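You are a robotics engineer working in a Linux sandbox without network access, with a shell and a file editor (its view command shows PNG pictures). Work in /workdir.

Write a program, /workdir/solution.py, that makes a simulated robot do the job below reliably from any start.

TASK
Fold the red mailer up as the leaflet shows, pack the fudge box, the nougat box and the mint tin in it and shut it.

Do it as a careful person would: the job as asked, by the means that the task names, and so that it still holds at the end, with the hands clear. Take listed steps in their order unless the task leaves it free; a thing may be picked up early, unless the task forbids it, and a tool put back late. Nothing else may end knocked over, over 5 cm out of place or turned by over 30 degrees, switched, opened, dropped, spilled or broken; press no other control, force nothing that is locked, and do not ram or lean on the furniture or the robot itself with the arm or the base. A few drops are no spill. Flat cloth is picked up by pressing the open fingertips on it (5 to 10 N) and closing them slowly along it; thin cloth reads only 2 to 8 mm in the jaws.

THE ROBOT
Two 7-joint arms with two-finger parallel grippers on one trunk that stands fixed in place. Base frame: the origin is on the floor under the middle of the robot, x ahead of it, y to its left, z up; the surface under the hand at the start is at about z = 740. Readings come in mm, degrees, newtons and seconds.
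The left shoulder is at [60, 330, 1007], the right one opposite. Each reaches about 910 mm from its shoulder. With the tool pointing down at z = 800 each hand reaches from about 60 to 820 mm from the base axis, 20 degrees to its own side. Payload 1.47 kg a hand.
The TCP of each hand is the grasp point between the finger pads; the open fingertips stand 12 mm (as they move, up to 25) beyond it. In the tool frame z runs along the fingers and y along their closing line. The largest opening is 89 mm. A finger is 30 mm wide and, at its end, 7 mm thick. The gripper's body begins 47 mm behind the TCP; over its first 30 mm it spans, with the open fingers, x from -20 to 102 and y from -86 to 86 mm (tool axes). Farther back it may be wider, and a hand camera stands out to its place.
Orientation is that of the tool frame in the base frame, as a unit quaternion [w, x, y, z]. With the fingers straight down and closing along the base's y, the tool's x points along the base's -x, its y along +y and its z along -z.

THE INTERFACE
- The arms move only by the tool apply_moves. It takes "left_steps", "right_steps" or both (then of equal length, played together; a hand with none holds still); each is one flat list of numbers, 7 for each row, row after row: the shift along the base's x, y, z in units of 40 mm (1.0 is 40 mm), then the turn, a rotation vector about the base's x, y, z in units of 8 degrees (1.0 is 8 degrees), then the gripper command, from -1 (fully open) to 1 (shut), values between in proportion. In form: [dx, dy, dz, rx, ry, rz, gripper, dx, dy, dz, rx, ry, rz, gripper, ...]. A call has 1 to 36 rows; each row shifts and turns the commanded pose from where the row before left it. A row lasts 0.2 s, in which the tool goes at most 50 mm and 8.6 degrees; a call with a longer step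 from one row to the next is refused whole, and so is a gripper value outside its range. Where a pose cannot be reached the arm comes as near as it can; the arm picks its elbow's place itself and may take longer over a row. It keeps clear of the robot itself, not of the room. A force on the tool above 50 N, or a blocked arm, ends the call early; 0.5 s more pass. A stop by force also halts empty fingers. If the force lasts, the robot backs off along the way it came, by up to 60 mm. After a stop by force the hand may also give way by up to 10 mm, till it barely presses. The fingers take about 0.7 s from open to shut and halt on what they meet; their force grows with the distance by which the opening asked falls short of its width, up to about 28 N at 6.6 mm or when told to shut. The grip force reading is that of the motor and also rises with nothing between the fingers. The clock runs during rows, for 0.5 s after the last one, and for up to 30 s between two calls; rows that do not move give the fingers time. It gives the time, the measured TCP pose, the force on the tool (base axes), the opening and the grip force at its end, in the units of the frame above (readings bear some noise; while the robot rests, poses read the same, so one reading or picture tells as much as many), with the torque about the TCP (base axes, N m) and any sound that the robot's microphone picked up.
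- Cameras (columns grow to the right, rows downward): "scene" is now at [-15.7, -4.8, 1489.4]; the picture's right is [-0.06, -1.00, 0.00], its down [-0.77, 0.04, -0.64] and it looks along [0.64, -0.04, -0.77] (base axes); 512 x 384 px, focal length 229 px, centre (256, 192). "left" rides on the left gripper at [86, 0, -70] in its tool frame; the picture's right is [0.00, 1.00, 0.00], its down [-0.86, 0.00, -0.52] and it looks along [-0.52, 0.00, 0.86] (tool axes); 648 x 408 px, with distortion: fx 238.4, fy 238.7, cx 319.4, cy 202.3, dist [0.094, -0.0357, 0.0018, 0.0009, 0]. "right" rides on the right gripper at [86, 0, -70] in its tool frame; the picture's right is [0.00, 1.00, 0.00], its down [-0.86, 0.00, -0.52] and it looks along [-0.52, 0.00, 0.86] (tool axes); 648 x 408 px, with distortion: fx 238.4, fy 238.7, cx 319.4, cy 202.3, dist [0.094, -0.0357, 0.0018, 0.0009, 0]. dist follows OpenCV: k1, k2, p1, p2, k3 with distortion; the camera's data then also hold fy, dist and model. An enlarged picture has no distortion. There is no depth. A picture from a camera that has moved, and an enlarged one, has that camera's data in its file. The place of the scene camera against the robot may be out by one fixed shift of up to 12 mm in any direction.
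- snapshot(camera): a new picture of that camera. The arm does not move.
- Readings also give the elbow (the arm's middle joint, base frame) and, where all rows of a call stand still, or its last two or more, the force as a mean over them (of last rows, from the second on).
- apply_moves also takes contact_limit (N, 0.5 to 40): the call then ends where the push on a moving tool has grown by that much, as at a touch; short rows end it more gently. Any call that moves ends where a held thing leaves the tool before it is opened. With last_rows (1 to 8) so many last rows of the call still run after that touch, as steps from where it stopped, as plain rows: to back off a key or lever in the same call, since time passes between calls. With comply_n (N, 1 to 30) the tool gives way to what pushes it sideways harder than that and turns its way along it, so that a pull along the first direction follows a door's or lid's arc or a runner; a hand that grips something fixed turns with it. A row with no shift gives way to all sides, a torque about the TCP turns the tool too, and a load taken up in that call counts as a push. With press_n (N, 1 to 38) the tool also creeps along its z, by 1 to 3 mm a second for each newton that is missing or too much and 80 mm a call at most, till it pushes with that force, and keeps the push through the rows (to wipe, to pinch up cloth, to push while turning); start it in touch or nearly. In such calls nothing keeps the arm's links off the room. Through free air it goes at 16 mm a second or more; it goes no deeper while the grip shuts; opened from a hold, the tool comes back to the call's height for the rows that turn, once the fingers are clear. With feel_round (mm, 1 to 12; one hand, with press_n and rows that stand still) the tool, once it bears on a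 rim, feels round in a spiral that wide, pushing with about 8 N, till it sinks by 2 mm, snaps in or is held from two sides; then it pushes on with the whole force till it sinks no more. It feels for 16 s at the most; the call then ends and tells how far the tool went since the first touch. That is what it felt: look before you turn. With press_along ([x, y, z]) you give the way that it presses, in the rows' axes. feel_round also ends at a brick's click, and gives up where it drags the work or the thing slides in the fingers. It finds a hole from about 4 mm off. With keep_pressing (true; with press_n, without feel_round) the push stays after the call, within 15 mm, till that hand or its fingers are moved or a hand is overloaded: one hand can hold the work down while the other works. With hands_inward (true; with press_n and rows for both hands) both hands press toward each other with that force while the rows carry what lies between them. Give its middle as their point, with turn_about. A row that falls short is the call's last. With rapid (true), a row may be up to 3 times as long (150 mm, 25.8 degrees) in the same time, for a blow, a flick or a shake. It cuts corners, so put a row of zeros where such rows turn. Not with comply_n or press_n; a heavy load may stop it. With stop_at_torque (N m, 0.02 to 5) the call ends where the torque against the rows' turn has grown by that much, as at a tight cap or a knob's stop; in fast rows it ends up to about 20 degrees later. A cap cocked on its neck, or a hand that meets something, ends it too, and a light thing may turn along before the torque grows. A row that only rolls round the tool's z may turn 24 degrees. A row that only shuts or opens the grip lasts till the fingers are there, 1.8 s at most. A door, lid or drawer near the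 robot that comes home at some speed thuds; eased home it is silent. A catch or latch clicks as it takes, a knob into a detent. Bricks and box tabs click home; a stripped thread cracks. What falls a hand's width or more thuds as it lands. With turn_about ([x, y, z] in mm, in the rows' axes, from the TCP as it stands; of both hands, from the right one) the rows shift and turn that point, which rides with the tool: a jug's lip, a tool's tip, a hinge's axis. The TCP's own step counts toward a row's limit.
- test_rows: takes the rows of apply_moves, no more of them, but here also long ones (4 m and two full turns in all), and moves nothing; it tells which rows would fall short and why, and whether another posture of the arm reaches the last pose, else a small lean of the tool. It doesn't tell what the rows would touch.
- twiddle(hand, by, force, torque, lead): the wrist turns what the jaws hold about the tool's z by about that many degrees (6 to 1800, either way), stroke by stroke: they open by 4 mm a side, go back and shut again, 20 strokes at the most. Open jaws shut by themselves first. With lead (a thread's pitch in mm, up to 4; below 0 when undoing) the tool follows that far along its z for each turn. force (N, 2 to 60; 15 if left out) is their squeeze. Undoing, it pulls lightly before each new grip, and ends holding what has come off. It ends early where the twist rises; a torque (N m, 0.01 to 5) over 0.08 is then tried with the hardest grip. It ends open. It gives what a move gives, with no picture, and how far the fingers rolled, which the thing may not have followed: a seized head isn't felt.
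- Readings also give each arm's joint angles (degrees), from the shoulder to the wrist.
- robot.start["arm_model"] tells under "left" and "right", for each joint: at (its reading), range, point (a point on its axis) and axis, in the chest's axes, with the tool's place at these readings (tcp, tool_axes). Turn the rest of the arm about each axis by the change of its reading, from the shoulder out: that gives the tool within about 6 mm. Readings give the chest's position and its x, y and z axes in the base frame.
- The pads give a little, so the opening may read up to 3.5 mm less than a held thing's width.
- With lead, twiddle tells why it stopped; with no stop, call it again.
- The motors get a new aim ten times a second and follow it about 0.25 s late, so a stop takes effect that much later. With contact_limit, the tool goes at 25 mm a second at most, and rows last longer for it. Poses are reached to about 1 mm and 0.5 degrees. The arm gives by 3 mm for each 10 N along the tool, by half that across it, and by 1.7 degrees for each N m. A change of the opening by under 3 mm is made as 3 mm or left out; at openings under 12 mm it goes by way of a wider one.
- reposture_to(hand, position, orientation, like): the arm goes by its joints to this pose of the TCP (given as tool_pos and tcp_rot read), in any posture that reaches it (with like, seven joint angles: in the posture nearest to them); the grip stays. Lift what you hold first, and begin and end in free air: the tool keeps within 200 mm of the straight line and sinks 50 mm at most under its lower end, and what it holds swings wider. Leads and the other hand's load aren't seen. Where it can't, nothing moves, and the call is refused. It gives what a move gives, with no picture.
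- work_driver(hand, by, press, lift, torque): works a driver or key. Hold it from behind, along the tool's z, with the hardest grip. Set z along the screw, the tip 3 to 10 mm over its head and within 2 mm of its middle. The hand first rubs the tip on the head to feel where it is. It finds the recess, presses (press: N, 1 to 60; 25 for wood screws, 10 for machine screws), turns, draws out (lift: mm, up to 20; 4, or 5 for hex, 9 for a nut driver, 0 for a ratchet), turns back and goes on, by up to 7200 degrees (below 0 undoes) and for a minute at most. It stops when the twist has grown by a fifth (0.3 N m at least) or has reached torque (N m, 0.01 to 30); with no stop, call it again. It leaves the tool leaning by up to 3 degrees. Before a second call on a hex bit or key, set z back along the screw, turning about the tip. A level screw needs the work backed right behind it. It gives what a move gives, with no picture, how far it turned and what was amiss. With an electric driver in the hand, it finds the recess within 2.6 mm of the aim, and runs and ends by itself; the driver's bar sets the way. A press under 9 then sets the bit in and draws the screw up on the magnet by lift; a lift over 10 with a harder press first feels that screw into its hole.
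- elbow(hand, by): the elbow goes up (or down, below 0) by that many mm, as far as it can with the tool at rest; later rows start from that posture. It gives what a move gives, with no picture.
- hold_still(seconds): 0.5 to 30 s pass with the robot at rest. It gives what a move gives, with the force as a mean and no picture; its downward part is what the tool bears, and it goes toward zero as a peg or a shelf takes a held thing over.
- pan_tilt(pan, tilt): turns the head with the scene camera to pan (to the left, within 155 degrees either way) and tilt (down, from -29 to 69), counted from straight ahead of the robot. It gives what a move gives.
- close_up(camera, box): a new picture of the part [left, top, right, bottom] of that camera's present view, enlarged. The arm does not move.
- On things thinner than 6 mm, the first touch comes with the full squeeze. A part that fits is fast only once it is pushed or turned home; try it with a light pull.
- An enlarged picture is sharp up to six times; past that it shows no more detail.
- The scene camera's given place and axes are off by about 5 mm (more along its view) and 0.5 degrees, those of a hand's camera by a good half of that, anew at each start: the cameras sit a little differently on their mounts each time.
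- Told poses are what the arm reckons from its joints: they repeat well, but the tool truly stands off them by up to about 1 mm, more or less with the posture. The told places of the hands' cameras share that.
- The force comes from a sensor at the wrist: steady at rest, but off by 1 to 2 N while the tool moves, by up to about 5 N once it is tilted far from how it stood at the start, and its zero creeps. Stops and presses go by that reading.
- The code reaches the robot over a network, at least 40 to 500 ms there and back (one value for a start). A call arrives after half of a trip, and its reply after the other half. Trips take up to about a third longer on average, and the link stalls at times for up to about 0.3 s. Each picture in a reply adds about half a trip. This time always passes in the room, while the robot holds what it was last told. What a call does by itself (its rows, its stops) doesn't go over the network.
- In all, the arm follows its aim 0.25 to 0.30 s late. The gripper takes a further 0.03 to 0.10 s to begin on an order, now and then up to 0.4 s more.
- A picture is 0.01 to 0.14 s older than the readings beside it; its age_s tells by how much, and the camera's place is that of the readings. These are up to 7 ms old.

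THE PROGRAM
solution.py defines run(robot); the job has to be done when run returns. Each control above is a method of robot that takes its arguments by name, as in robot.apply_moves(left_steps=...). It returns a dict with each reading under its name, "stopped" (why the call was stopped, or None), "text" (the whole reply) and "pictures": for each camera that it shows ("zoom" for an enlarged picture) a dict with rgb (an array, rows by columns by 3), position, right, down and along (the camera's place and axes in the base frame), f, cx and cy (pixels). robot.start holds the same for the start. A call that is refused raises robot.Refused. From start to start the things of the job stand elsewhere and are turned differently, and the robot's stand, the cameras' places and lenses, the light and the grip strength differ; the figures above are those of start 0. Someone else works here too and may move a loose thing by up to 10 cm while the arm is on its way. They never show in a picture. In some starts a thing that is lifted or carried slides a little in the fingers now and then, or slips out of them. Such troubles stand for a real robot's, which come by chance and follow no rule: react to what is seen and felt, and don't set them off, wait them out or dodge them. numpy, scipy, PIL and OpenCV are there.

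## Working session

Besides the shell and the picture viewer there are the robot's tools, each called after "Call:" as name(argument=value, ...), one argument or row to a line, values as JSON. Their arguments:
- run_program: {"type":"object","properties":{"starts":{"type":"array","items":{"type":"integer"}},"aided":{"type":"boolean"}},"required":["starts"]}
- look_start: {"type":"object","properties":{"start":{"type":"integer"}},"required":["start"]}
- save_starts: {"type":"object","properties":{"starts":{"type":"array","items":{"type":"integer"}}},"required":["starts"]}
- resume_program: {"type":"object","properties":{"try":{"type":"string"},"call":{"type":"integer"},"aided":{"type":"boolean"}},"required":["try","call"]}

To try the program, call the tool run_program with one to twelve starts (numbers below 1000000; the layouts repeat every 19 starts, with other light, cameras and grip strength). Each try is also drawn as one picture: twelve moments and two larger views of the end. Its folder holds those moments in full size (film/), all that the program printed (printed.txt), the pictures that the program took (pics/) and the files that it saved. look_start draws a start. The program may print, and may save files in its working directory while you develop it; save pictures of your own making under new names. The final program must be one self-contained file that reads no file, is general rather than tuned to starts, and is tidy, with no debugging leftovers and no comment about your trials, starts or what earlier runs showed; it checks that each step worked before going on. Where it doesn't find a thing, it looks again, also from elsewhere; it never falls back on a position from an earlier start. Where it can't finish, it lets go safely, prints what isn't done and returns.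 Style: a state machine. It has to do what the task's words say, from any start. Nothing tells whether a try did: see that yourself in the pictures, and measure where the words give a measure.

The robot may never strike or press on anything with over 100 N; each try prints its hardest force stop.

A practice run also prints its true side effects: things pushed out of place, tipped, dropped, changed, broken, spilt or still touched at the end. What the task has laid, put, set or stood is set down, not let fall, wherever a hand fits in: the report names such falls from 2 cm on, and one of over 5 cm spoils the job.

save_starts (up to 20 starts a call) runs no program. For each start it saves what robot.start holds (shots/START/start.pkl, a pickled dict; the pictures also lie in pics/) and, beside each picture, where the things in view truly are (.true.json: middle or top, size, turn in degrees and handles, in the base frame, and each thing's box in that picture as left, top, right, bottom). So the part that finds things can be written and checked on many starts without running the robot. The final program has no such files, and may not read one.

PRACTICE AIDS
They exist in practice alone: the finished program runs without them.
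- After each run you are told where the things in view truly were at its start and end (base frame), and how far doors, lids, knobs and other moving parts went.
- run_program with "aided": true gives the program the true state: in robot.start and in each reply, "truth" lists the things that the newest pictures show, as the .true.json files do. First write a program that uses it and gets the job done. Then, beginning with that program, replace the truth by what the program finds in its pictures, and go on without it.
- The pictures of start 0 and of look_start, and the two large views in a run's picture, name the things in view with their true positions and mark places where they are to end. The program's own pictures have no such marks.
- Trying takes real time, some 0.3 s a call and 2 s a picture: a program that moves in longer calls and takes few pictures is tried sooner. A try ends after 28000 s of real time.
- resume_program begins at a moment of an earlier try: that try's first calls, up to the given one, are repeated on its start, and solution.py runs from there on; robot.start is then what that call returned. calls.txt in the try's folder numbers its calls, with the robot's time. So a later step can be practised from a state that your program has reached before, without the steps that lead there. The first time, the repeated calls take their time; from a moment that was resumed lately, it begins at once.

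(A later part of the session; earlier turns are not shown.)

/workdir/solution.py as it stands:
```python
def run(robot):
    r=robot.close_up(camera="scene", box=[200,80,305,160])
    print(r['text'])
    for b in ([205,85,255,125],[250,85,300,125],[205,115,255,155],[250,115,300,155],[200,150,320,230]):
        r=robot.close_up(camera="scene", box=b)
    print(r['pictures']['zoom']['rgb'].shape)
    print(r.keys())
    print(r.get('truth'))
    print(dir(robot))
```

```bash
cd /workdir; ls -R runs/; head -c 2500 runs/002_start5/printed.txt; cat runs/002_start5/calls.txt
```

```text
runs/:
002_start5

runs/002_start5:
calls.txt
film
film.png
pics
printed.txt
solution.py

runs/002_start5/film:
00_0s.png
01_0s.png
02_0s.png
03_0s.png
04_0s.png
05_0s.png
06_1s.png
07_1s.png
08_1s.png
09_1s.png
10_1s.png
11_1s.png

runs/002_start5/pics:
000_left.json
000_left.png
000_right.json
000_right.png
000_scene.json
000_scene.png
001_zoom.json
001_zoom.png
002_zoom.json
002_zoom.png
003_zoom.json
003_zoom.png
004_zoom.json
004_zoom.png
005_zoom.json
005_zoom.png
006_zoom.json
006_zoom.png
4.80 times; it has an f, cx and cy of its own
(384, 512, 3)
dict_keys(['stopped', 'text', '4.27 times; it has an f, cx and cy of its own', 'truth', 'pictures'])
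[{'name': 'red mailer', 'centre': [591.0, -35.0, 741.0], 'size': [176.0, 93.0, 3.0], 'yaw': -94.0, 'tilt': 0, 'foot_top_z': [740.0, 743.0]}, {'name': 'fudge box', 'centre': [580.0, -343.0, 750.0], 'size': [74.0, 40.0, 20.0], 'yaw': -88.0, 'tilt': 0, 'foot_top_z': [740.0, 760.0]}, {'name': 'red mailer inside', 'top': [595.0, -35.0, 743.0], 'size': [132.0, 66.0], 'yaw': -94.0}, {'name': 'nougat box', 'centre': [678.0, 312.0, 749.0], 'size': [76.0, 36.0, 19.0], 'yaw': -101.0, 'tilt': 0, 'foot_top_z': [740.0, 759.0]}, {'name': 'mint tin', 'centre': [700.0, -335.0, 749.0], 'size': [60.0, 40.0, 18.0], 'yaw': -85.0, 'tilt': 0, 'foot_top_z': [740.0, 758.0]}, {'name': 'red mailer left front ear', 'centre': [525.0, 76.0, 741.0], 'handles': [[530.0, 90.0, 741.0]], 'moves': 'turns', 'axis': [1.0, -0.08, 0.0], 'pivot': [521.0, 56.0, 741.0], 'now': -0.0, 'shut_open': [90.0, 0.0]}, {'name': 'red mailer left inner wall', 'centre': [605.0, 146.0, 741.0], 'handles': [[607.0, 167.0, 741.0]], 'moves': 'turns', 'axis': [1.0, -0.08, 0.0], 'pivot': [603.0, 118.0, 741.0], 'now': -0.0, 'shut_open': [90.0, 0.0]}, {'name': 'red mailer left wall top', 'centre': [603.0, 115.0, 741.0], 'moves': 'turns', 'axis': [1.0, -0.08, 0.0], 'pivot': [602.0, 111.0, 741.0], 'now': -0.0, 'shut_open': [90.0, 0.0]}, {'name': 'red mailer left outer wall', 'centre': [600.0, 82.0, 741.0], 'moves': 'turns', 'axis': [1.0, -0.08, 0.0], 'pivot': [598.0, 53.0, 741.0], 'now': -0.0, 'shut_open': [90.0, 0.0]}, {'name': 'red mailer right front ear', 'centre': [509.0, -134.0, 741.0], 'handles': [[512.0, -148.0, 741.0]], 'moves': 'turns', 'axis': [-1.0, 0.08, 0.0], 'pivot': [508.0, -113.0, 741.0], 'now': -0.0, 'shut_open': [90.0, 0.0]}, {'name': 'red mailer front wall', 'centre': [516.0, -29.0, 741.0], 'moves': 'turns', 'axis': [0.08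, 1.0, 0.0], 'pivot': [544.0, -31.0, 741.0], 'now': 0.0, 'shut_open': [90.0, 0.0]}, {'name': 'red mailer right inner wall', 'centre': [577.0, -216.0, 741.0], 'handles': [[575.0, -236.0, 741.0]], 'moves': 'turns', 'axis': [-1.0, 0.08, 0.0], 'pivot': [579.0, -187.0, 741.0], 'now': -0.0, 'shut_open': [90.0, 0.0]}, {'name': 'red mailer right wall top', 'centre': [579.0, -184.0, 741.0], 'moves': 'turns', 'axis': [-1.0, 0.08, 0.0], 'pivot': [579.0, -181.0, 741.0], 'now': -0.0, 'shut_open': [90.0, 0.0]}, {'name': 'red mailer right oute1 0.1 s close_up
2 0.2 s close_up
3 0.3 s close_up
4 0.5 s close_up
5 0.6 s close_up
6 0.7 s close_up
```

View /workdir/runs/002_start5/pics/001_zoom.png

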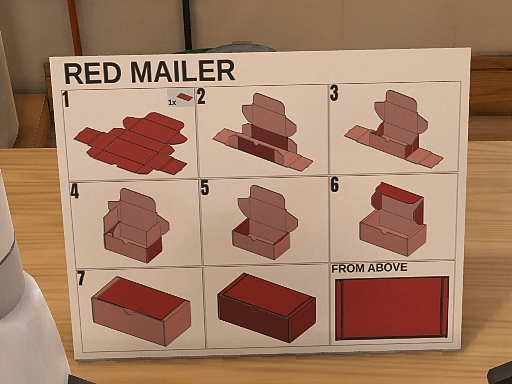

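View /workdir/runs/002_start5/pics/006_zoom.png

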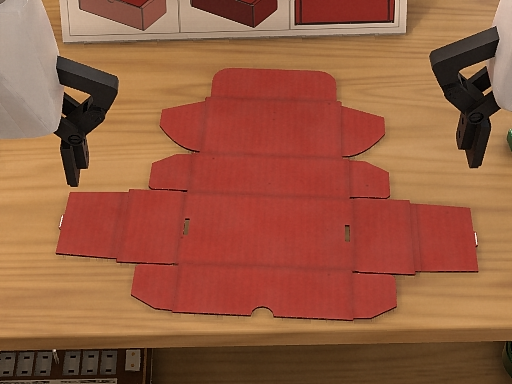

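View /workdir/runs/002_start5/film.png

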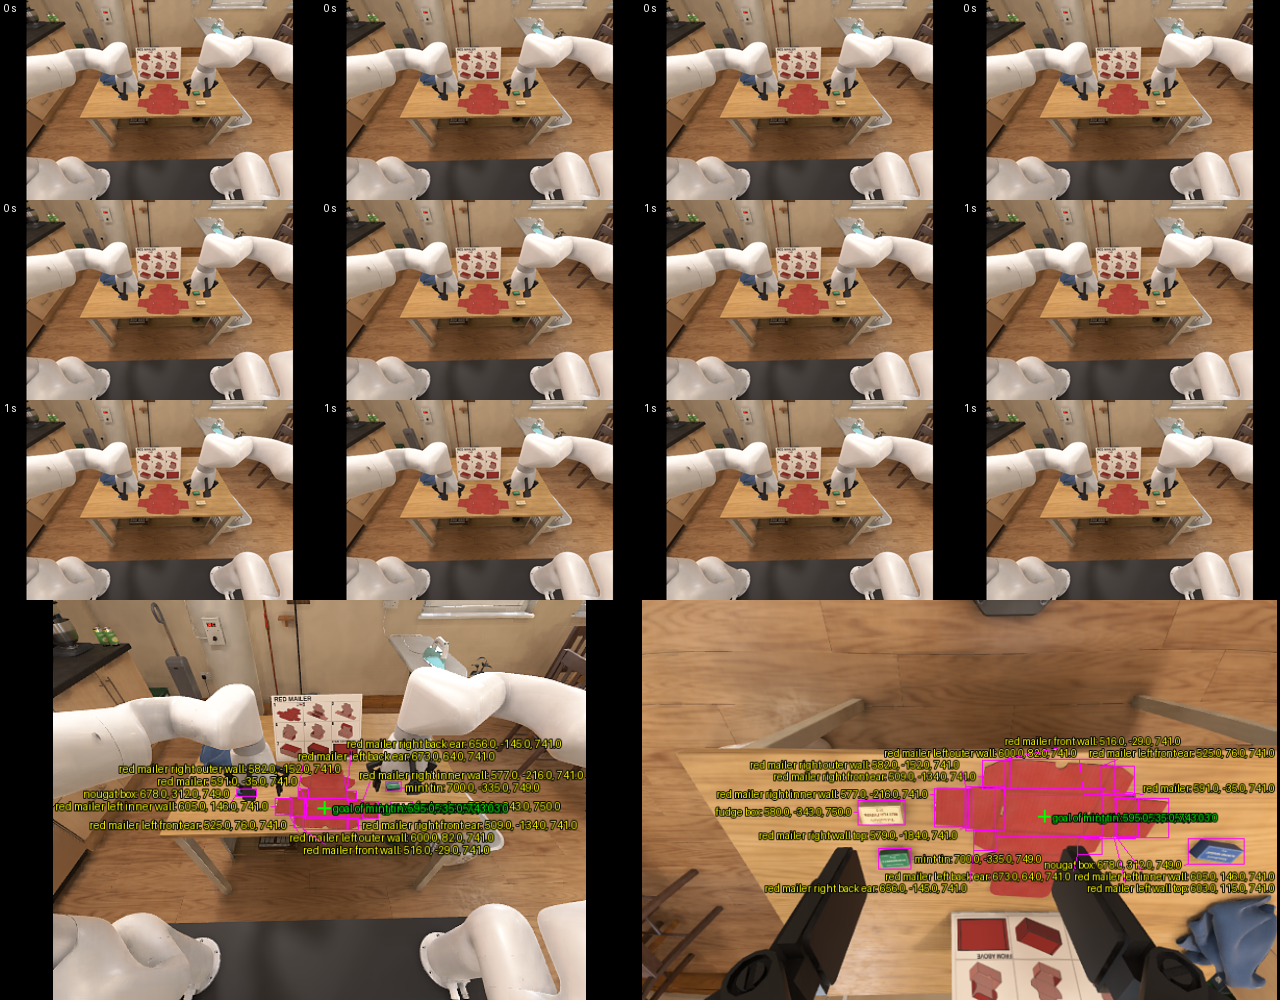

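```bash
cd /workdir; cat > lib0.py <<'E'
import numpy as np, cv2
from scipy.spatial.transform import Rotation as Rot
def q2R(q): return Rot.from_quat([q[1],q[2],q[3],q[0]]).as_matrix()
def R2q(R):
    q=Rot.from_matrix(R).as_quat(); return [q[3],q[0],q[1],q[2]]
DOWN=np.diag([-1.,1,-1])
def rot(ax,d):
    ax=np.array({'x':[1,0,0],'y':[0,1,0],'z':[0,0,1]}[ax] if isinstance(ax,str) else ax,float)
    return Rot.from_rotvec(ax/np.linalg.norm(ax)*np.radians(d)).as_matrix()
class Bot:
    def __init__(s,robot):
        s.r=robot; s.last=robot.start
        s.p={h:np.array(s.last[h+'_tool_pos']) for h in('left','right')}
        s.R={h:q2R(s.last[h+'_tcp_rot']) for h in('left','right')}
        s.g={h:-1. for h in s.p}
    def go(s,**k):
        n=1
        for h,(p,R,g) in k.items():
            n=max(n,int(np.linalg.norm(np.array(p)-s.p[h])/40)+1,int(np.degrees(Rot.from_matrix(R@s.R[h].T).magnitude())/8)+1)
        a={}
        for h,(p,R,g) in k.items():
            d=(np.array(p)-s.p[h])/n/40; w=np.degrees(Rot.from_matrix(R@s.R[h].T).as_rotvec())/n/8
            a[h+'_steps']=[float(x) for x in list(d)+list(w)+[g]]*n
            s.p[h]=np.array(p,float); s.R[h]=R
        s.last=s.r.apply_moves(**a)
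        print(s.last['text'][:1500])
        return s.last
E
cat lib0.py > solution.py; cat >> solution.py <<'E'
def run(robot):
    b=Bot(robot)
    # left camera looking at leaflet, right camera looking straight down
    b.go(left=([500,300,1050],DOWN,1), right=([591-30,-35,900],rot('y',31)@DOWN,-1))
    robot.snapshot(camera='right')
    for bx in ([0,0,324,204],[324,0,648,204],[162,102,486,306]):
        robot.close_up(camera='right',box=bx)
    b.go(right=([700,-35,900],rot('y',-40)@DOWN,-1))
    robot.snapshot(camera='right')
    for bx in ([162,52,486,256],):
        robot.close_up(camera='right',box=bx)
E
```

```text
(no output)
```

Call:
run_program(
  starts=[5],
)

```text
start 5: the program ran to its end; ended at 7 s after 8 calls; force stops 0; side effects: none; picture: runs/003_start5/film.png
truly, at the start (base frame, mm): red mailer middle [591.0, -35.0, 741.0], turned -94.0 degrees; fudge box middle [580.0, -343.0, 750.0], turned -88.0 degrees; red mailer inside top [595.0, -35.0, 743.0], turned -94.0 degrees; nougat box middle [678.0, 312.0, 749.0], turned -101.0 degrees; mint tin middle [700.0, -335.0, 749.0], turned -85.0 degrees; red mailer left front ear middle [525.0, 76.0, 741.0], turned to -0.0 degrees (shut 90.0, open 0.0); red mailer left inner wall middle [605.0, 146.0, 741.0], turned to -0.0 degrees (shut 90.0, open 0.0); red mailer left wall top middle [603.0, 115.0, 741.0], turned to -0.0 degrees (shut 90.0, open 0.0); red mailer left outer wall middle [600.0, 82.0, 741.0], turned to -0.0 degrees (shut 90.0, open 0.0); red mailer right front ear middle [509.0, -134.0, 741.0], turned to -0.0 degrees (shut 90.0, open 0.0); red mailer front wall middle [516.0, -29.0, 741.0], turned to 0.0 degrees (shut 90.0, open 0.0); red mailer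 right inner wall middle [577.0, -216.0, 741.0], turned to -0.0 degrees (shut 90.0, open 0.0); red mailer right wall top middle [579.0, -184.0, 741.0], turned to -0.0 degrees (shut 90.0, open 0.0); red mailer right outer wall middle [582.0, -152.0, 741.0], turned to -0.0 degrees (shut 90.0, open 0.0); red mailer left back ear middle [673.0, 64.0, 741.0], turned to 0.0 degrees (shut 90.0, open 0.0); red mailer right back ear middle [656.0, -145.0, 741.0], turned to 0.0 degrees (shut 90.0, open 0.0)
truly, at the end (base frame, mm): red mailer middle [591.0, -35.0, 741.0], turned -94.0 degrees; fudge box middle [580.0, -343.0, 750.0], turned -88.0 degrees; red mailer inside top [595.0, -35.0, 743.0], turned -94.0 degrees; nougat box middle [678.0, 312.0, 749.0], turned -101.0 degrees; mint tin middle [700.0, -335.0, 749.0], turned -85.0 degrees; red mailer back wall middle [666.0, -41.0, 741.0], turned to -0.0 degrees (shut 90.0, open 0.0); red mailer lid middle [740.0, -46.0, 741.0], turned to -0.0 degrees (shut 90.0, open 0.0); red mailer left lid wing middle [747.0, 51.0, 741.0], turned to 0.0 degrees (shut 90.0, open 0.0); red mailer left back ear middle [673.0, 64.0, 741.0], turned to 0.0 degrees (shut 90.0, open 0.0); red mailer tuck flap middle [810.0, -52.0, 741.0], turned to -0.0 degrees (shut 90.0, open 0.0); red mailer right lid wing middle [732.0, -144.0, 741.0], turned to 0.0 degrees (shut 90.0, open 0.0); red mailer right back ear middle [656.0, -145.0, 741.0], turned to 0.0 degrees (shut 90.0, open 0.0); red mailer left outer wall middle [600.0, 82.0, 741.0], turned to -0.0 degrees (shut 90.0, open 0.0); red mailer right outer wall middle [582.0, -152.0, 741.0], turned to -0.0 degrees (shut 90.0, open 0.0); red mailer left wall top middle [603.0, 115.0, 741.0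], turned to -0.0 degrees (shut 90.0, open 0.0); red mailer front wall middle [516.0, -29.0, 741.0], turned to 0.0 degrees (shut 90.0, open 0.0)
truly, parts that move: red mailer left front ear turns from 90 (shut) to 0 (open) degrees: -0 at the start, -0 to -0 on the way, -0 at the end; red mailer left inner wall turns from 90 (shut) to 0 (open) degrees: -0 at the start, -0 to -0 on the way, -0 at the end; red mailer left wall top turns from 90 (shut) to 0 (open) degrees: -0 at the start, -0 to -0 on the way, -0 at the end; red mailer left outer wall turns from 90 (shut) to 0 (open) degrees: -0 at the start, -0 to -0 on the way, -0 at the end; red mailer right front ear turns from 90 (shut) to 0 (open) degrees: -0 at the start, -0 to -0 on the way, -0 at the end; red mailer front wall turns from 90 (shut) to 0 (open) degrees: 0 at the start, 0 to 0 on the way, 0 at the end; red mailer right inner wall turns from 90 (shut) to 0 (open) degrees: -0 at the start, -0 to -0 on the way, -0 at the end; red mailer right wall top turns from 90 (shut) to 0 (open) degrees: -0 at the start, -0 to -0 on the way, -0 at the end
clock: 2.9
left_tool_pos: [499.9, 301.0, 1049.7]
left_tcp_rot: [0.0, 0.0, 1.0, 0.0]
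left_ft_force: [0.0, 0.2, 0.1]
left_moment: [-0.02, -0.01, 0.0]
left_opening: 0.0
left_grasp_force: 22.7
left_joint angles: [31.5, -8.4, -25.8, 111.5, -3.8, 76.1, -173.1]
left_elbow: [74.9, 347.1, 1304.1]
right_tool_pos: [560.7, -35.2, 901.2]
right_tcp_rot: [-0.265, 0.0, 0.964, -0.002]
right_ft_force: [-0.3, -0.3, -0.2]
right_moment: [0.04, -0.02, -0.01]
right_opening: 88.7
right_grasp_force: 0.1
right_joint angles: [37.9, 63.2, -41.0, 37.2, 43.9, 117.1, -163.8]
right_elbow: [302.2, -185.9, 1104.0]
left joints allow a turn about the tool's z of: [0.0, -350.0]
right joints allow a turn about the tool's z of: [340.0, -10.0]
chest position: [0.1, 0.2, 1007.0]
chest axes: [[1.0, 0.0, 0.0], [0.0, 1.0, 0.0], [0.0, 0.0, 1.0]]
head pan, tilt: [-1.5, 48.9]
clock: 6.7
left_tool_pos: [500.0, 301.1, 1049.8]
left_tcp_rot: [0.0, 0.0, 1.0, 0.0]
left_ft_force: [0.0, 0.2, 0.0]
left_moment: [-0.03, 0.01, -0.01]
left_opening: 0.0
left_grasp_force: 22.9
left_joint angles: [31.5, -8.4, -25.8, 111.5, -3.8, 76.1, -173.1]
left_elbow: [74.9, 347.1, 1304.1]
right_tool_pos: [699.1, -35.0, 900.3]
right_tcp_rot: [0.34, 0.0, 0.94, -0.002]
right_ft_force: [0.3, 0.3, -0.2]
right_moment: [-0.03, 0.01, -0.03]
right_opening: 88.7
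right_grasp_force: 0.1
right_joint angles: [68.9, 43.4, -47.7, 100.5, 25.4, 14.7, -163.2]
right_elbow: [178.0, -132.2, 1194.9]
right joints allow a turn about the tool's z of: [360.0, -60.0]
chest position: [0.1, 0.2, 1007.0]
chest axes: [[1.0, 0.0, 0.0], [0.0, 1.0, 0.0], [0.0, 0.0, 1.0]]
head pan, tilt: [-1.5, 48.9]
```

```bash
cd /workdir; ls runs/003_start5/pics; cat > mont.py <<'E'
import sys
from PIL import Image, ImageDraw
out=sys.argv[1]; nc=int(sys.argv[2]); fs=sys.argv[3:]
ims=[Image.open(f).convert('RGB') for f in fs]
w=max(i.width for i in ims); h=max(i.height for i in ims)
W=Image.new('RGB',(w*nc,h*((len(ims)+nc-1)//nc)))
for k,i in enumerate(ims):
    ImageDraw.Draw(i).text((3,3),fs[k].split('/')[-1],fill=(255,255,0))
    W.paste(i,((k%nc)*w,(k//nc)*h))
W.save(out)
E
python3 mont.py pics/m.png 3 runs/003_start5/pics/00[1-9]*.png
```

```text
000_left.json
000_left.png
000_right.json
000_right.png
000_scene.json
000_scene.png
002_right.json
002_right.png
003_zoom.json
003_zoom.png
004_zoom.json
004_zoom.png
005_zoom.json
005_zoom.png
008_right.json
008_right.png
009_zoom.json
009_zoom.png
```

View /workdir/pics/m.png

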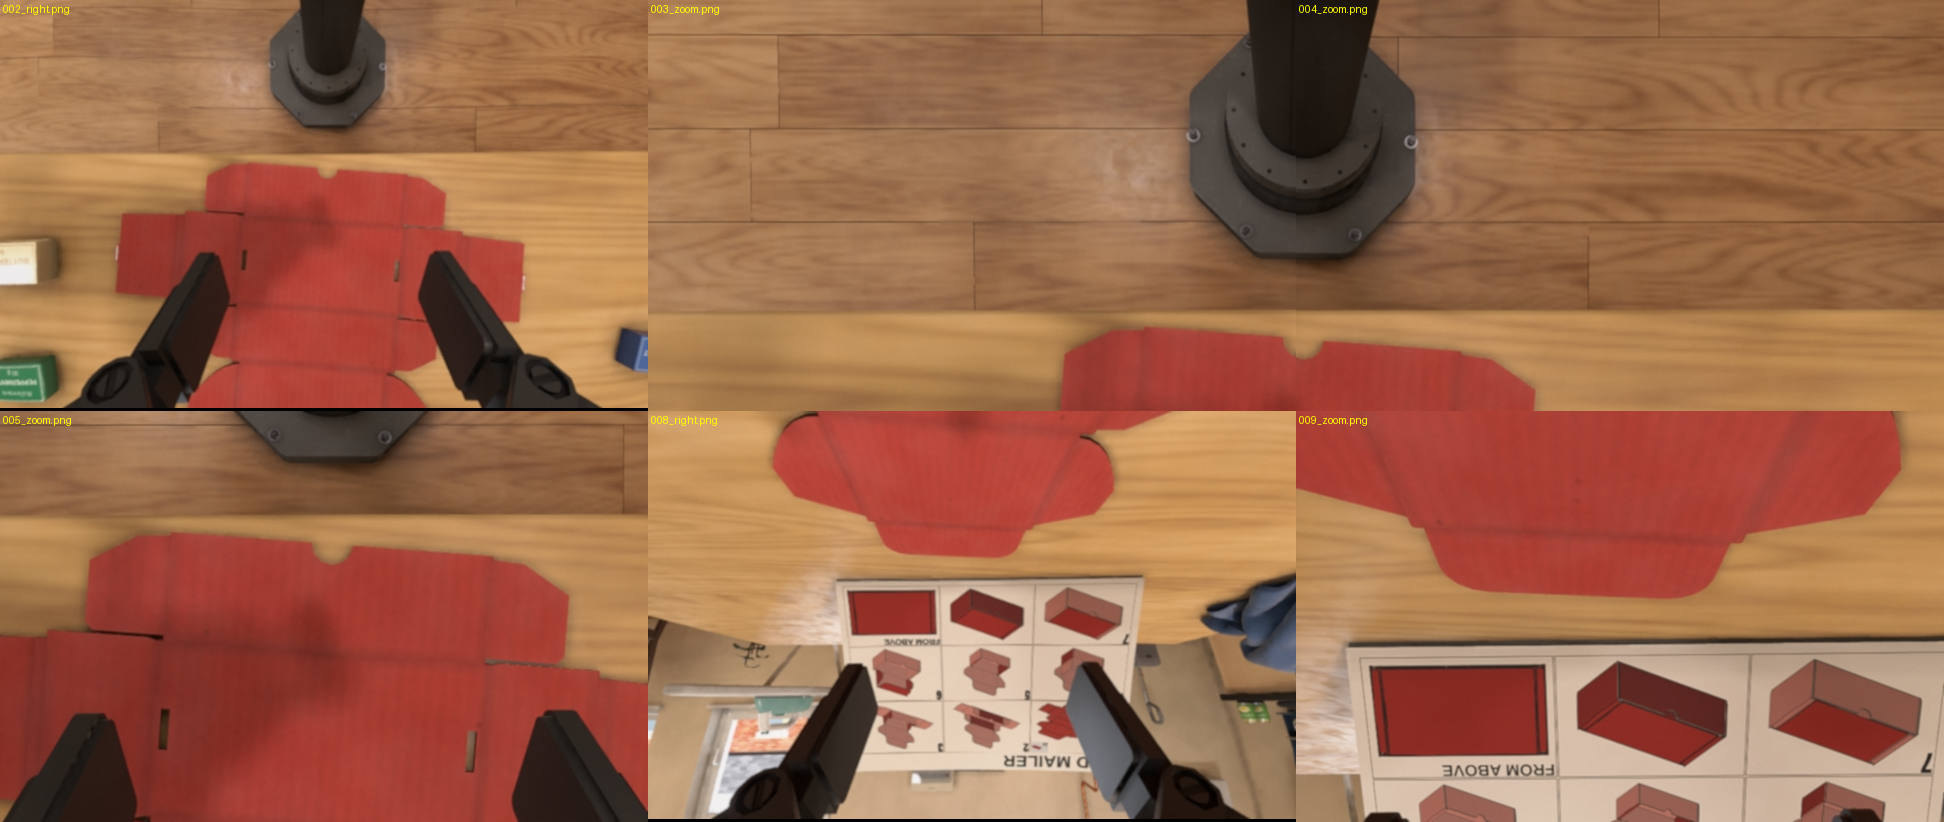

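```bash
cd /workdir; cat lib0.py > solution.py; cat >> solution.py <<'E'
import json
def run(robot):
    b=Bot(robot)
    T={}
    def tr(r):
        for t in r.get('truth') or []: T[t['name']]=t
    tr(robot.start)
    b.go(left=([450,400,1050],DOWN,1), right=([700,-35,950],rot('y',-31)@DOWN,-1))
    tr(robot.snapshot(camera='right'))
    for bx in ([200,90,440,240],[200,190,440,340]):
        tr(robot.close_up(camera='right',box=bx))
    b.go(right=([700,-35,930],DOWN,-1))
    tr(robot.snapshot(camera='right'))
    for bx in ([100,0,424,204],[224,0,548,204]):
        tr(robot.close_up(camera='right',box=bx))
    b.go(right=([780,-35,930],DOWN,-1))
    tr(robot.snapshot(camera='right'))
    for bx in ([100,0,424,204],[224,0,548,204]):
        tr(robot.close_up(camera='right',box=bx))
    b.go(right=([500,-400,1050],DOWN,-1))
    for bx in ([200,150,320,240],[190,170,260,222],[250,170,320,222],[215,150,285,202]):
        tr(robot.close_up(camera='scene',box=bx))
    json.dump(T,open('T.json','w'))
E
```

```text
(no output)
```

Call:
run_program(
  starts=[5],
  aided=true,
)

```text
start 5: the program ran to its end; ended at 12 s after 17 calls; force stops 0; side effects: none; picture: runs/004_start5/film.png
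truly, at the start (base frame, mm): red mailer middle [591.0, -35.0, 741.0], turned -94.0 degrees; fudge box middle [580.0, -343.0, 750.0], turned -88.0 degrees; red mailer inside top [595.0, -35.0, 743.0], turned -94.0 degrees; nougat box middle [678.0, 312.0, 749.0], turned -101.0 degrees; mint tin middle [700.0, -335.0, 749.0], turned -85.0 degrees; red mailer left front ear middle [525.0, 76.0, 741.0], turned to -0.0 degrees (shut 90.0, open 0.0); red mailer left inner wall middle [605.0, 146.0, 741.0], turned to -0.0 degrees (shut 90.0, open 0.0); red mailer left wall top middle [603.0, 115.0, 741.0], turned to -0.0 degrees (shut 90.0, open 0.0); red mailer left outer wall middle [600.0, 82.0, 741.0], turned to -0.0 degrees (shut 90.0, open 0.0); red mailer right front ear middle [509.0, -134.0, 741.0], turned to -0.0 degrees (shut 90.0, open 0.0); red mailer front wall middle [516.0, -29.0, 741.0], turned to 0.0 degrees (shut 90.0, open 0.0); red mailer right inner wall middle [577.0, -216.0, 741.0], turned to -0.0 degrees (shut 90.0, open 0.0); red mailer right wall top middle [579.0, -184.0, 741.0], turned to -0.0 degrees (shut 90.0, open 0.0); red mailer right outer wall middle [582.0, -152.0, 741.0], turned to -0.0 degrees (shut 90.0, open 0.0); red mailer left back ear middle [673.0, 64.0, 741.0], turned to 0.0 degrees (shut 90.0, open 0.0); red mailer right back ear middle [656.0, -145.0, 741.0], turned to 0.0 degrees (shut 90.0, open 0.0)
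truly, at the end (base frame, mm): red mailer middle [591.0, -35.0, 741.0], turned -94.0 degrees; fudge box middle [580.0, -343.0, 750.0], turned -88.0 degrees; red mailer inside top [595.0, -35.0, 743.0], turned -94.0 degrees; nougat box middle [678.0, 312.0, 749.0], turned -101.0 degrees; mint tin middle [700.0, -335.0, 749.0], turned -85.0 degrees; red mailer right inner wall middle [577.0, -216.0, 741.0], turned to -0.0 degrees (shut 90.0, open 0.0); red mailer right wall top middle [579.0, -184.0, 741.0], turned to -0.0 degrees (shut 90.0, open 0.0); red mailer right front ear middle [509.0, -134.0, 741.0], turned to -0.0 degrees (shut 90.0, open 0.0); red mailer right outer wall middle [582.0, -152.0, 741.0], turned to -0.0 degrees (shut 90.0, open 0.0); red mailer left inner wall middle [605.0, 146.0, 741.0], turned to -0.0 degrees (shut 90.0, open 0.0); red mailer left wall top middle [603.0, 115.0, 741.0], turned to -0.0 degrees (shut 90.0, open 0.0)
truly, parts that move: red mailer left front ear turns from 90 (shut) to 0 (open) degrees: -0 at the start, -0 to -0 on the way, -0 at the end; red mailer left inner wall turns from 90 (shut) to 0 (open) degrees: -0 at the start, -0 to -0 on the way, -0 at the end; red mailer left wall top turns from 90 (shut) to 0 (open) degrees: -0 at the start, -0 to -0 on the way, -0 at the end; red mailer left outer wall turns from 90 (shut) to 0 (open) degrees: -0 at the start, -0 to -0 on the way, -0 at the end; red mailer right front ear turns from 90 (shut) to 0 (open) degrees: -0 at the start, -0 to -0 on the way, -0 at the end; red mailer front wall turns from 90 (shut) to 0 (open) degrees: 0 at the start, 0 to 0 on the way, 0 at the end; red mailer right inner wall turns from 90 (shut) to 0 (open) degrees: -0 at the start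, -0 to -0 on the way, -0 at the end; red mailer right wall top turns from 90 (shut) to 0 (open) degrees: -0 at the start, -0 to -0 on the way, -0 at the end
[0.0, 0.0, 1.0]]
head pan, tilt: [-1.5, 48.9]
clock: 5.9
left_tool_pos: [449.7, 400.1, 1050.2]
left_tcp_rot: [0.0, 0.0, 1.0, 0.0]
left_ft_force: [0.0, 0.3, 0.1]
left_moment: [-0.04, 0.0, 0.0]
left_opening: 0.0
left_grasp_force: 22.9
left_joint angles: [42.8, -24.0, -43.8, 119.4, -16.6, 78.9, -175.2]
left_elbow: [22.9, 414.1, 1290.1]
right_tool_pos: [699.1, -36.5, 931.1]
right_tcp_rot: [0.004, -0.001, 1.0, 0.002]
right_ft_force: [0.4, 0.4, -0.4]
right_moment: [-0.07, 0.04, 0.0]
right_opening: 88.7
right_grasp_force: 0.1
right_joint angles: [28.5, 67.6, -24.8, 18.6, 22.9, 94.9, -159.3]
right_elbow: [324.0, -211.2, 1073.9]
right joints allow a turn about the tool's z of: [0.0, 0.0]
chest position: [0.1, 0.2, 1007.0]
chest axes: [[1.0, 0.0, 0.0], [0.0, 1.0, 0.0], [0.0, 0.0, 1.0]]
head pan, tilt: [-1.5, 48.9]
clock: 7.1
left_tool_pos: [449.6, 400.1, 1050.1]
left_tcp_rot: [0.0, 0.0, 1.0, 0.0]
left_ft_force: [0.0, 0.3, 0.0]
left_moment: [-0.04, 0.0, 0.0]
left_opening: 0.0
left_grasp_force: 22.8
left_joint angles: [42.8, -24.0, -43.8, 119.4, -16.7, 78.9, -175.2]
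left_elbow: [22.9, 414.1, 1290.1]
right_tool_pos: [699.1, -36.5, 930.7]
right_tcp_rot: [0.004, -0.001, 1.0, 0.001]
right_ft_force: [-0.1, 0.2, 0.0]
right_moment: [-0.03, -0.02, 0.0]
right_opening: 88.7
right_grasp_force: 0.1
right_joint angles: [28.6, 67.6, -24.8, 18.7, 22.9, 94.8, -159.3]
right_elbow: [324.0, -210.8, 1075.0]
right hand out of reach, approached as far as the arm can: row 1 (row 1: the arm is stretched; short by 28.0 mm and 0.0 degrees)
right joints allow a turn about the tool's z of: [340.0, -10.0]
chest position: [0.1, 0.2, 1007.0]
chest axes: [[1.0, 0.0, 0.0], [0.0, 1.0, 0.0], [0.0, 0.0, 1.0]]
head pan, tilt: [-1.5, 48.9]
clock: 11.7
left_tool_pos: [449.6, 400.0, 1050.1]
left_tcp_rot: [0.0, 0.0, 1.0, 0.0]
left_ft_force: [0.1, 0.1, 0.2]
left_moment: [-0.02, 0.03, -0.01]
left_opening: 0.0
left_grasp_force: 22.6
left_joint angles: [42.8, -24.0, -43.8, 119.4, -16.6, 78.9, -175.2]
left_elbow: [22.9, 414.1, 1290.1]
right_tool_pos: [420.0, -400.7, 1050.4]
right_tcp_rot: [0.003, 0.002, 1.0, 0.003]
right_ft_force: [0.0, 0.2, -0.1]
right_moment: [-0.02, 0.0, 0.0]
right_opening: 88.7
right_grasp_force: 0.1
right_joint angles: [40.7, -31.1, -40.6, 124.2, -19.7, 80.7, -172.2]
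right_elbow: [-7.0, -432.0, 1278.1]
right joints allow a turn about the tool's z of: [360.0, -50.0]
chest position: [0.1, 0.2, 1007.0]
chest axes: [[1.0, 0.0, 0.0], [0.0, 1.0, 0.0], [0.0, 0.0, 1.0]]
head pan, tilt: [-1.5, 48.9]
```

```bash
cd /workdir; ls runs/004_start5 runs/004_start5/pics | tr '\n' ' '; cat > vis.py <<'E'
import json,numpy as np,cv2
from PIL import Image
def load(f):
    c=json.load(open(f[:-4]+'.json')); c['rgb']=np.array(Image.open(f).convert('RGB'))
    for k in('position','right','down','along'): c[k]=np.array(c[k],float)
    return c
def proj(c,P):
    d=P-c['position']; z=d@c['along']; x=d@c['right']/z; y=d@c['down']/z
    if 'dist' in c:
        k1,k2,p1,p2,k3=c['dist']; r2=x*x+y*y; k=1+k1*r2+k2*r2*r2+k3*r2**3
        x,y=x*k+2*p1*x*y+p2*(r2+2*x*x), y*k+p1*(r2+2*y*y)+2*p2*x*y
        x=np.where(r2>3,1e3,x)
    return np.stack([c['f']*x+c['cx'],c.get('fy',c['f'])*y+c['cy']],-1)
def rect(c,o,th,z=743,xr=(-130,270),yr=(-230,230),s=3):
    X,Y=np.meshgrid(np.arange(xr[1],xr[0],-1/s),np.arange(yr[1],yr[0],-1/s),indexing='ij')
    t=np.radians(th)
    P=np.stack([o[0]+X*np.cos(t)-Y*np.sin(t),o[1]+X*np.sin(t)+Y*np.cos(t),X*0+z],-1)
    uv=proj(c,P).astype(np.float32)-0.5
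    return cv2.remap(c['rgb'],uv[...,0],uv[...,1],cv2.INTER_CUBIC)
E
python3 - <<'E'
import json,numpy as np
T=json.load(open('/workdir/runs/004_start5/T.json'))
o=np.array([591,-35.]);t=np.radians(-4.5)
R=np.array([[np.cos(t),-np.sin(t)],[np.sin(t),np.cos(t)]])
for n,v in T.items():
    if 'pivot' in v:
        print(n, 'c',((np.array(v['centre'][:2])-o)@R).round(1),'piv',((np.array(v['pivot'][:2])-o)@R).round(1), [((np.array(h[:2])-o)@R).round(1) for h in v.get('handles',[])],v['shut_open'])
E
```

```text
runs/004_start5: T.json calls.txt film film.png pics printed.txt solution.py  runs/004_start5/pics: 000_left.json 000_left.png 000_right.json 000_right.png 000_scene.json 000_scene.png 002_right.json 002_right.png 003_zoom.json 003_zoom.png 004_zoom.json 004_zoom.png 007_right.json 007_right.png 008_zoom.json 008_zoom.png 009_zoom.json 009_zoom.png 011_right.json 011_right.png 012_zoom.json 012_zoom.png 013_zoom.json 013_zoom.png 016_zoom.json 016_zoom.png 017_zoom.json 017_zoom.png 018_zoom.json 018_zoom.png 019_zoom.json 019_zoom.png red mailer left front ear c [-74.5 105.5] piv [-76.9  85.2] [array([-70.6, 119.8])] [90.0, 0.0]
red mailer left inner wall c [ -0.2 181.5] piv [ -0.  153.5] [array([1.000e-01, 2.026e+02])] [90.0, 0.0]
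red mailer left wall top c [  0.2 150.5] piv [ -0.5 146.4] [] [90.0, 0.0]
red mailer left outer wall c [ -0.2 117.3] piv [ 0.1 88.3] [] [90.0, 0.0]
red mailer right front ear c [ -74.  -105.1] piv [-76.6 -84.3] [array([ -69.9, -118.8])] [90.0, 0.0]
red mailer front wall c [-75.2   0.1] piv [-47.2   0.3] [] [90.0, 0.0]
red mailer right inner wall c [   0.2 -181.5] piv [  -0.  -152.5] [array([-2.000e-01, -2.016e+02])] [90.0, 0.0]
red mailer right wall top c [  -0.3 -149.5] piv [  -0.5 -146.5] [] [90.0, 0.0]
red mailer right outer wall c [   0.2 -117.3] piv [ -0.1 -88.3] [] [90.0, 0.0]
red mailer left back ear c [ 74.  105.1] piv [75.5 85.2] [array([ 69.8, 119.8])] [90.0, 0.0]
red mailer right back ear c [  73.4 -104.6] piv [ 75.8 -84.3] [array([  70.5, -118.8])] [90.0, 0.0]
red mailer back wall c [75.2 -0.1] piv [46.1  0.6] [] [90.0, 0.0]
red mailer lid c [149.4   0.7] piv [104.3   0.2] [] [90.0, 0.0]
red mailer left lid wing c [148.8  98. ] piv [147.4  77.8] [array([157.2, 118.7])] [90.0, 0.0]
red mailer tuck flap c [2.197e+02 2.000e-01] piv [193.6   0.2] [array([236.7,   0.6])] [90.0, 0.0]
red mailer right lid wing c [149.1 -97.6] piv [147.5 -76.7] [array([ 157.7, -118. ])] [90.0, 0.0]
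```

```bash
cd /workdir; python3 - <<'E'
from vis import *
o=(591,-35);th=-4.5
d='runs/004_start5/pics/'
im=rect(load(d+'016_zoom.png'),o,th)
im=im.copy()
s=3
for x in range(-120,270,20):
    r=int((270-x)*s); cv2.line(im,(0,r),(im.shape[1],r),(255,255,255) if x else (0,255,0),1); cv2.putText(im,str(x),(2,r-2),0,.45,(0,0,0),1)
for y in range(-220,230,20):
    c=int((230-y)*s); cv2.line(im,(c,0),(c,im.shape[0]),(255,255,255) if y else (0,255,0),1); cv2.putText(im,str(y),(c+2,12),0,.45,(0,0,0),1)
im0=rect(load(d+'016_zoom.png'),o,th)
im=cv2.addWeighted(im,.45,im0,.55,0)
Image.fromarray(im).save('pics/r.png')
E
python3 mont.py pics/m.png 2 runs/004_start5/pics/00[3489]_zoom.png runs/004_start5/pics/01[78]_zoom.png
```

```text
(no output)
```

View /workdir/pics/r.png

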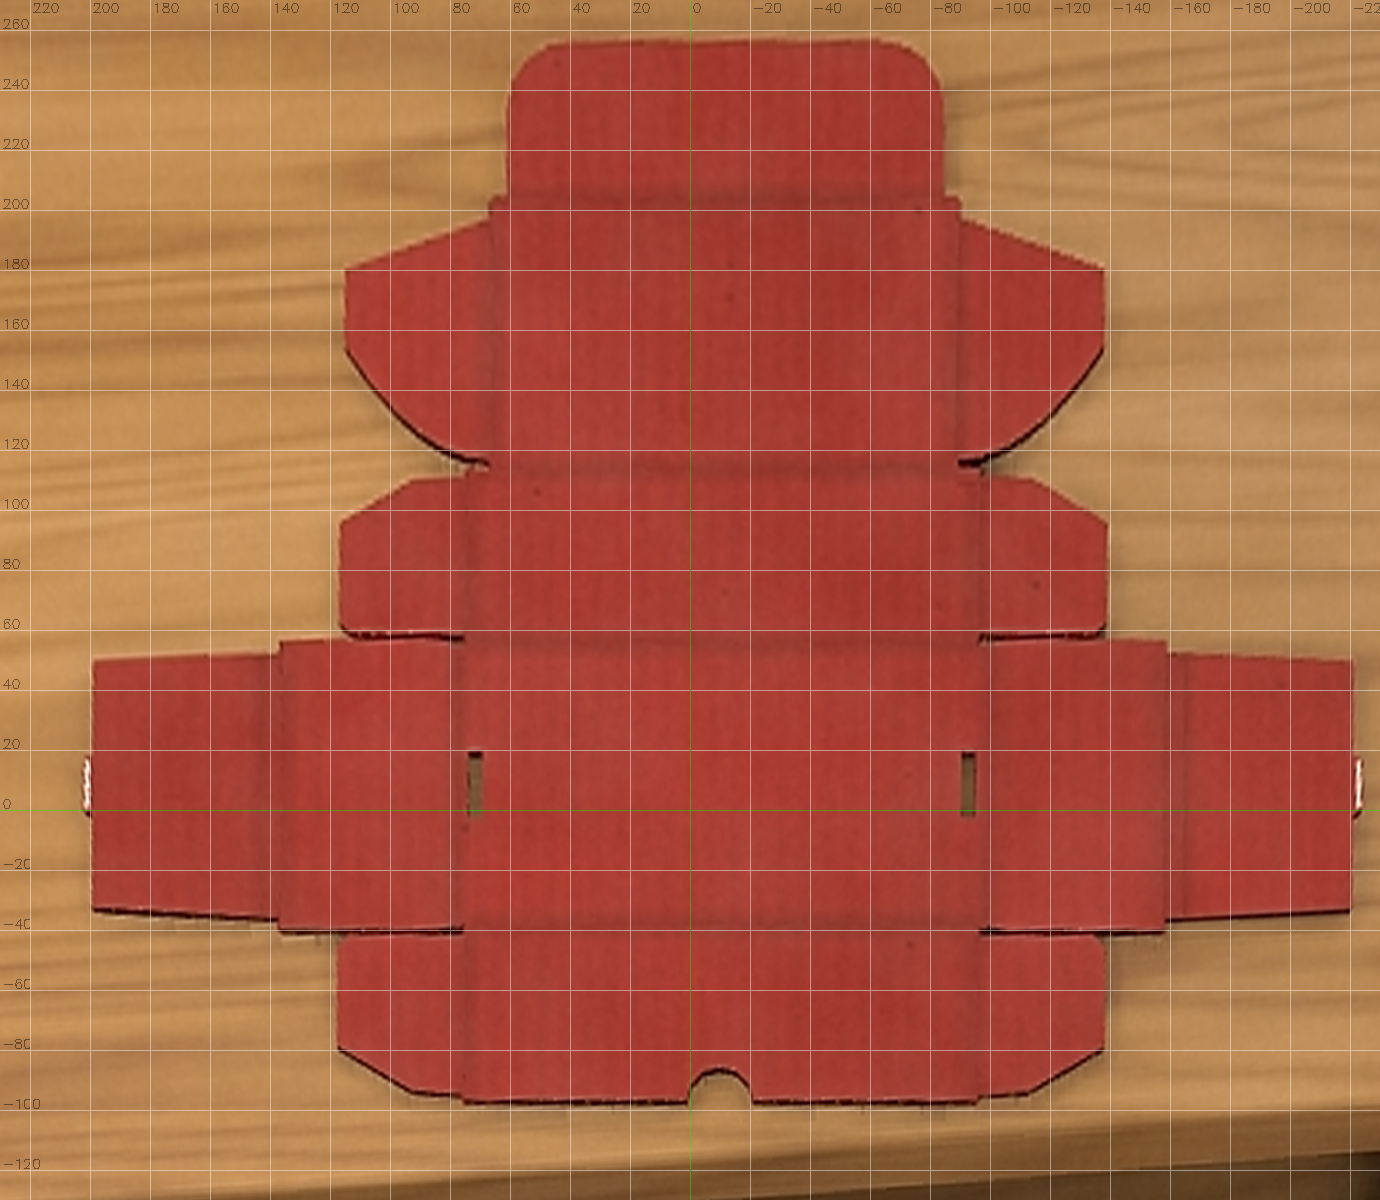

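View /workdir/pics/m.png

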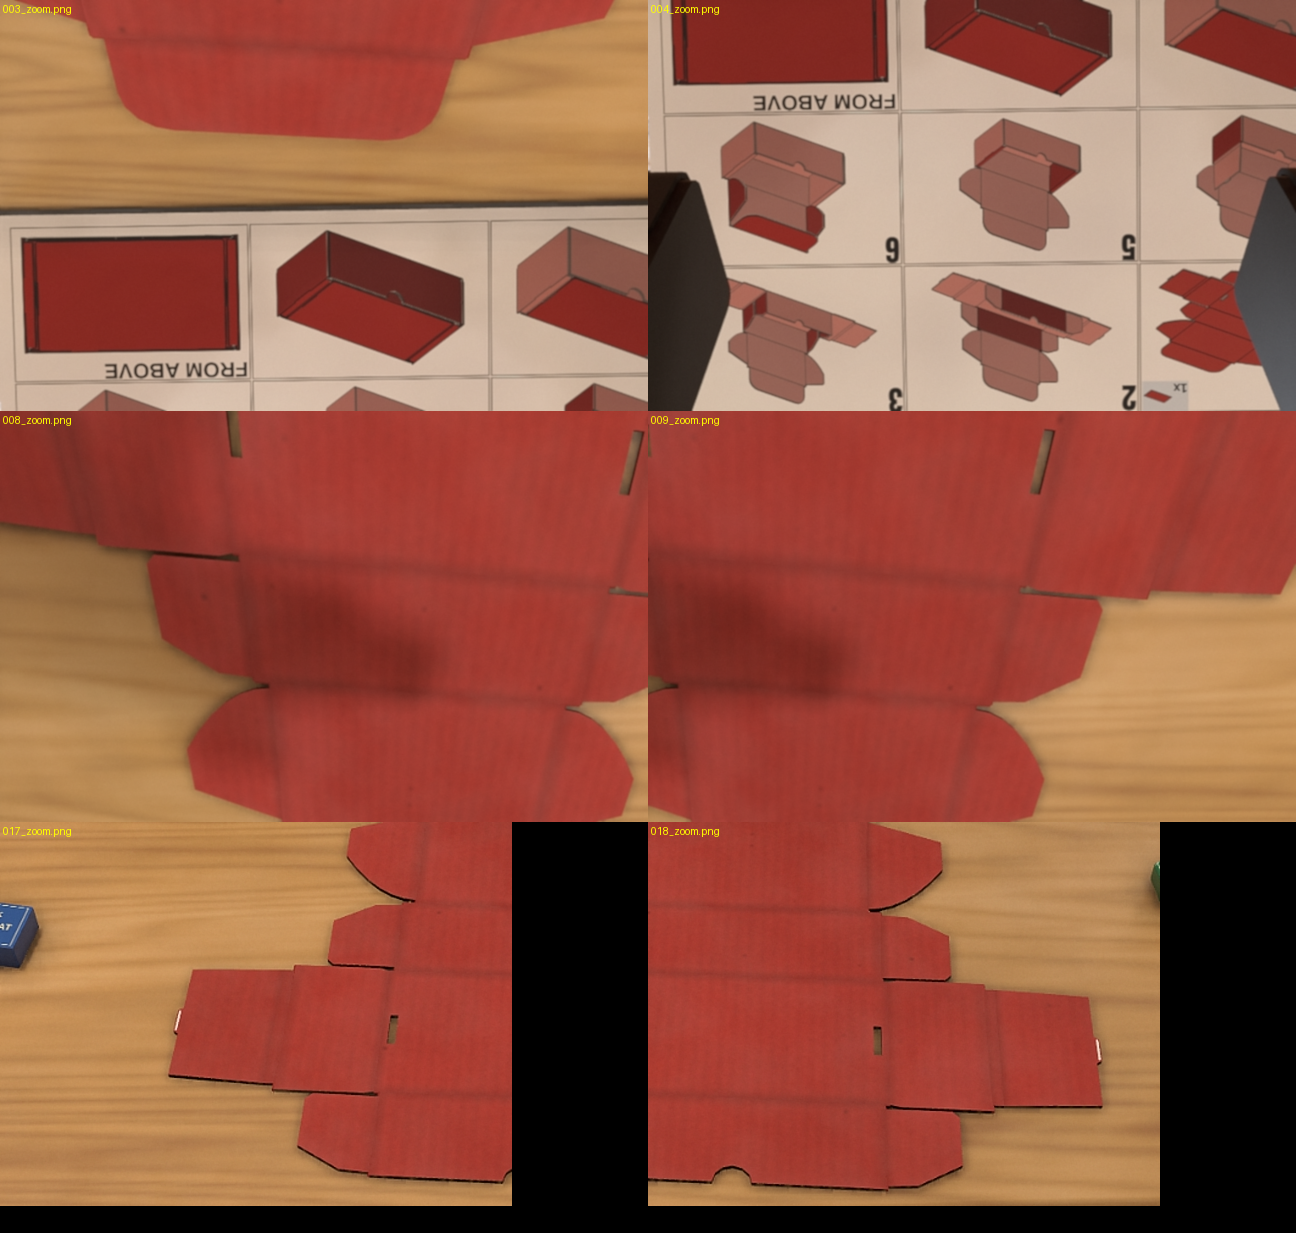

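```bash
cd /workdir; sed -i "s/        print(s.last\['text'\]\[:1500\])/        open('log.txt','a').write(s.last['text']+'\\\\n')/" lib0.py; cat lib0.py > solution.py; cat >> solution.py <<'E'
import json
def run(robot):
    b=Bot(robot)
    c=robot.start['pictures']['scene']
    P=c['position']+c['along']*560
    out=[]
    b.go(left=([450,400,1050],DOWN,1))
    # tool z along picture down-ish
    z=c['down']*-1; 
    z=-c['right']; 
    for x in (c['along'],-c['down']*-1):
      y=np.cross(z,x); R=np.stack([x,y,z],1)
      try:
        r=robot.reposture_to(hand='right',position=list(P),orientation=R2q(R))
      except Exception as e:
        print(e); continue
      b.p['right']=np.array(r['right_tool_pos']); b.R['right']=q2R(r['right_tcp_rot'])
      for g in (-1,0,.6,1):
        r=b.go(right=(b.p['right'],b.R['right'],g))
        r=robot.hold_still(seconds=1)
        robot.close_up(camera='scene',box=[236,147,356,237])
        out.append((r['right_tool_pos'],r['right_tcp_rot'],r['right_opening']))
    json.dump(out,open('o.json','w'))
E
```

```text
(no output)
```

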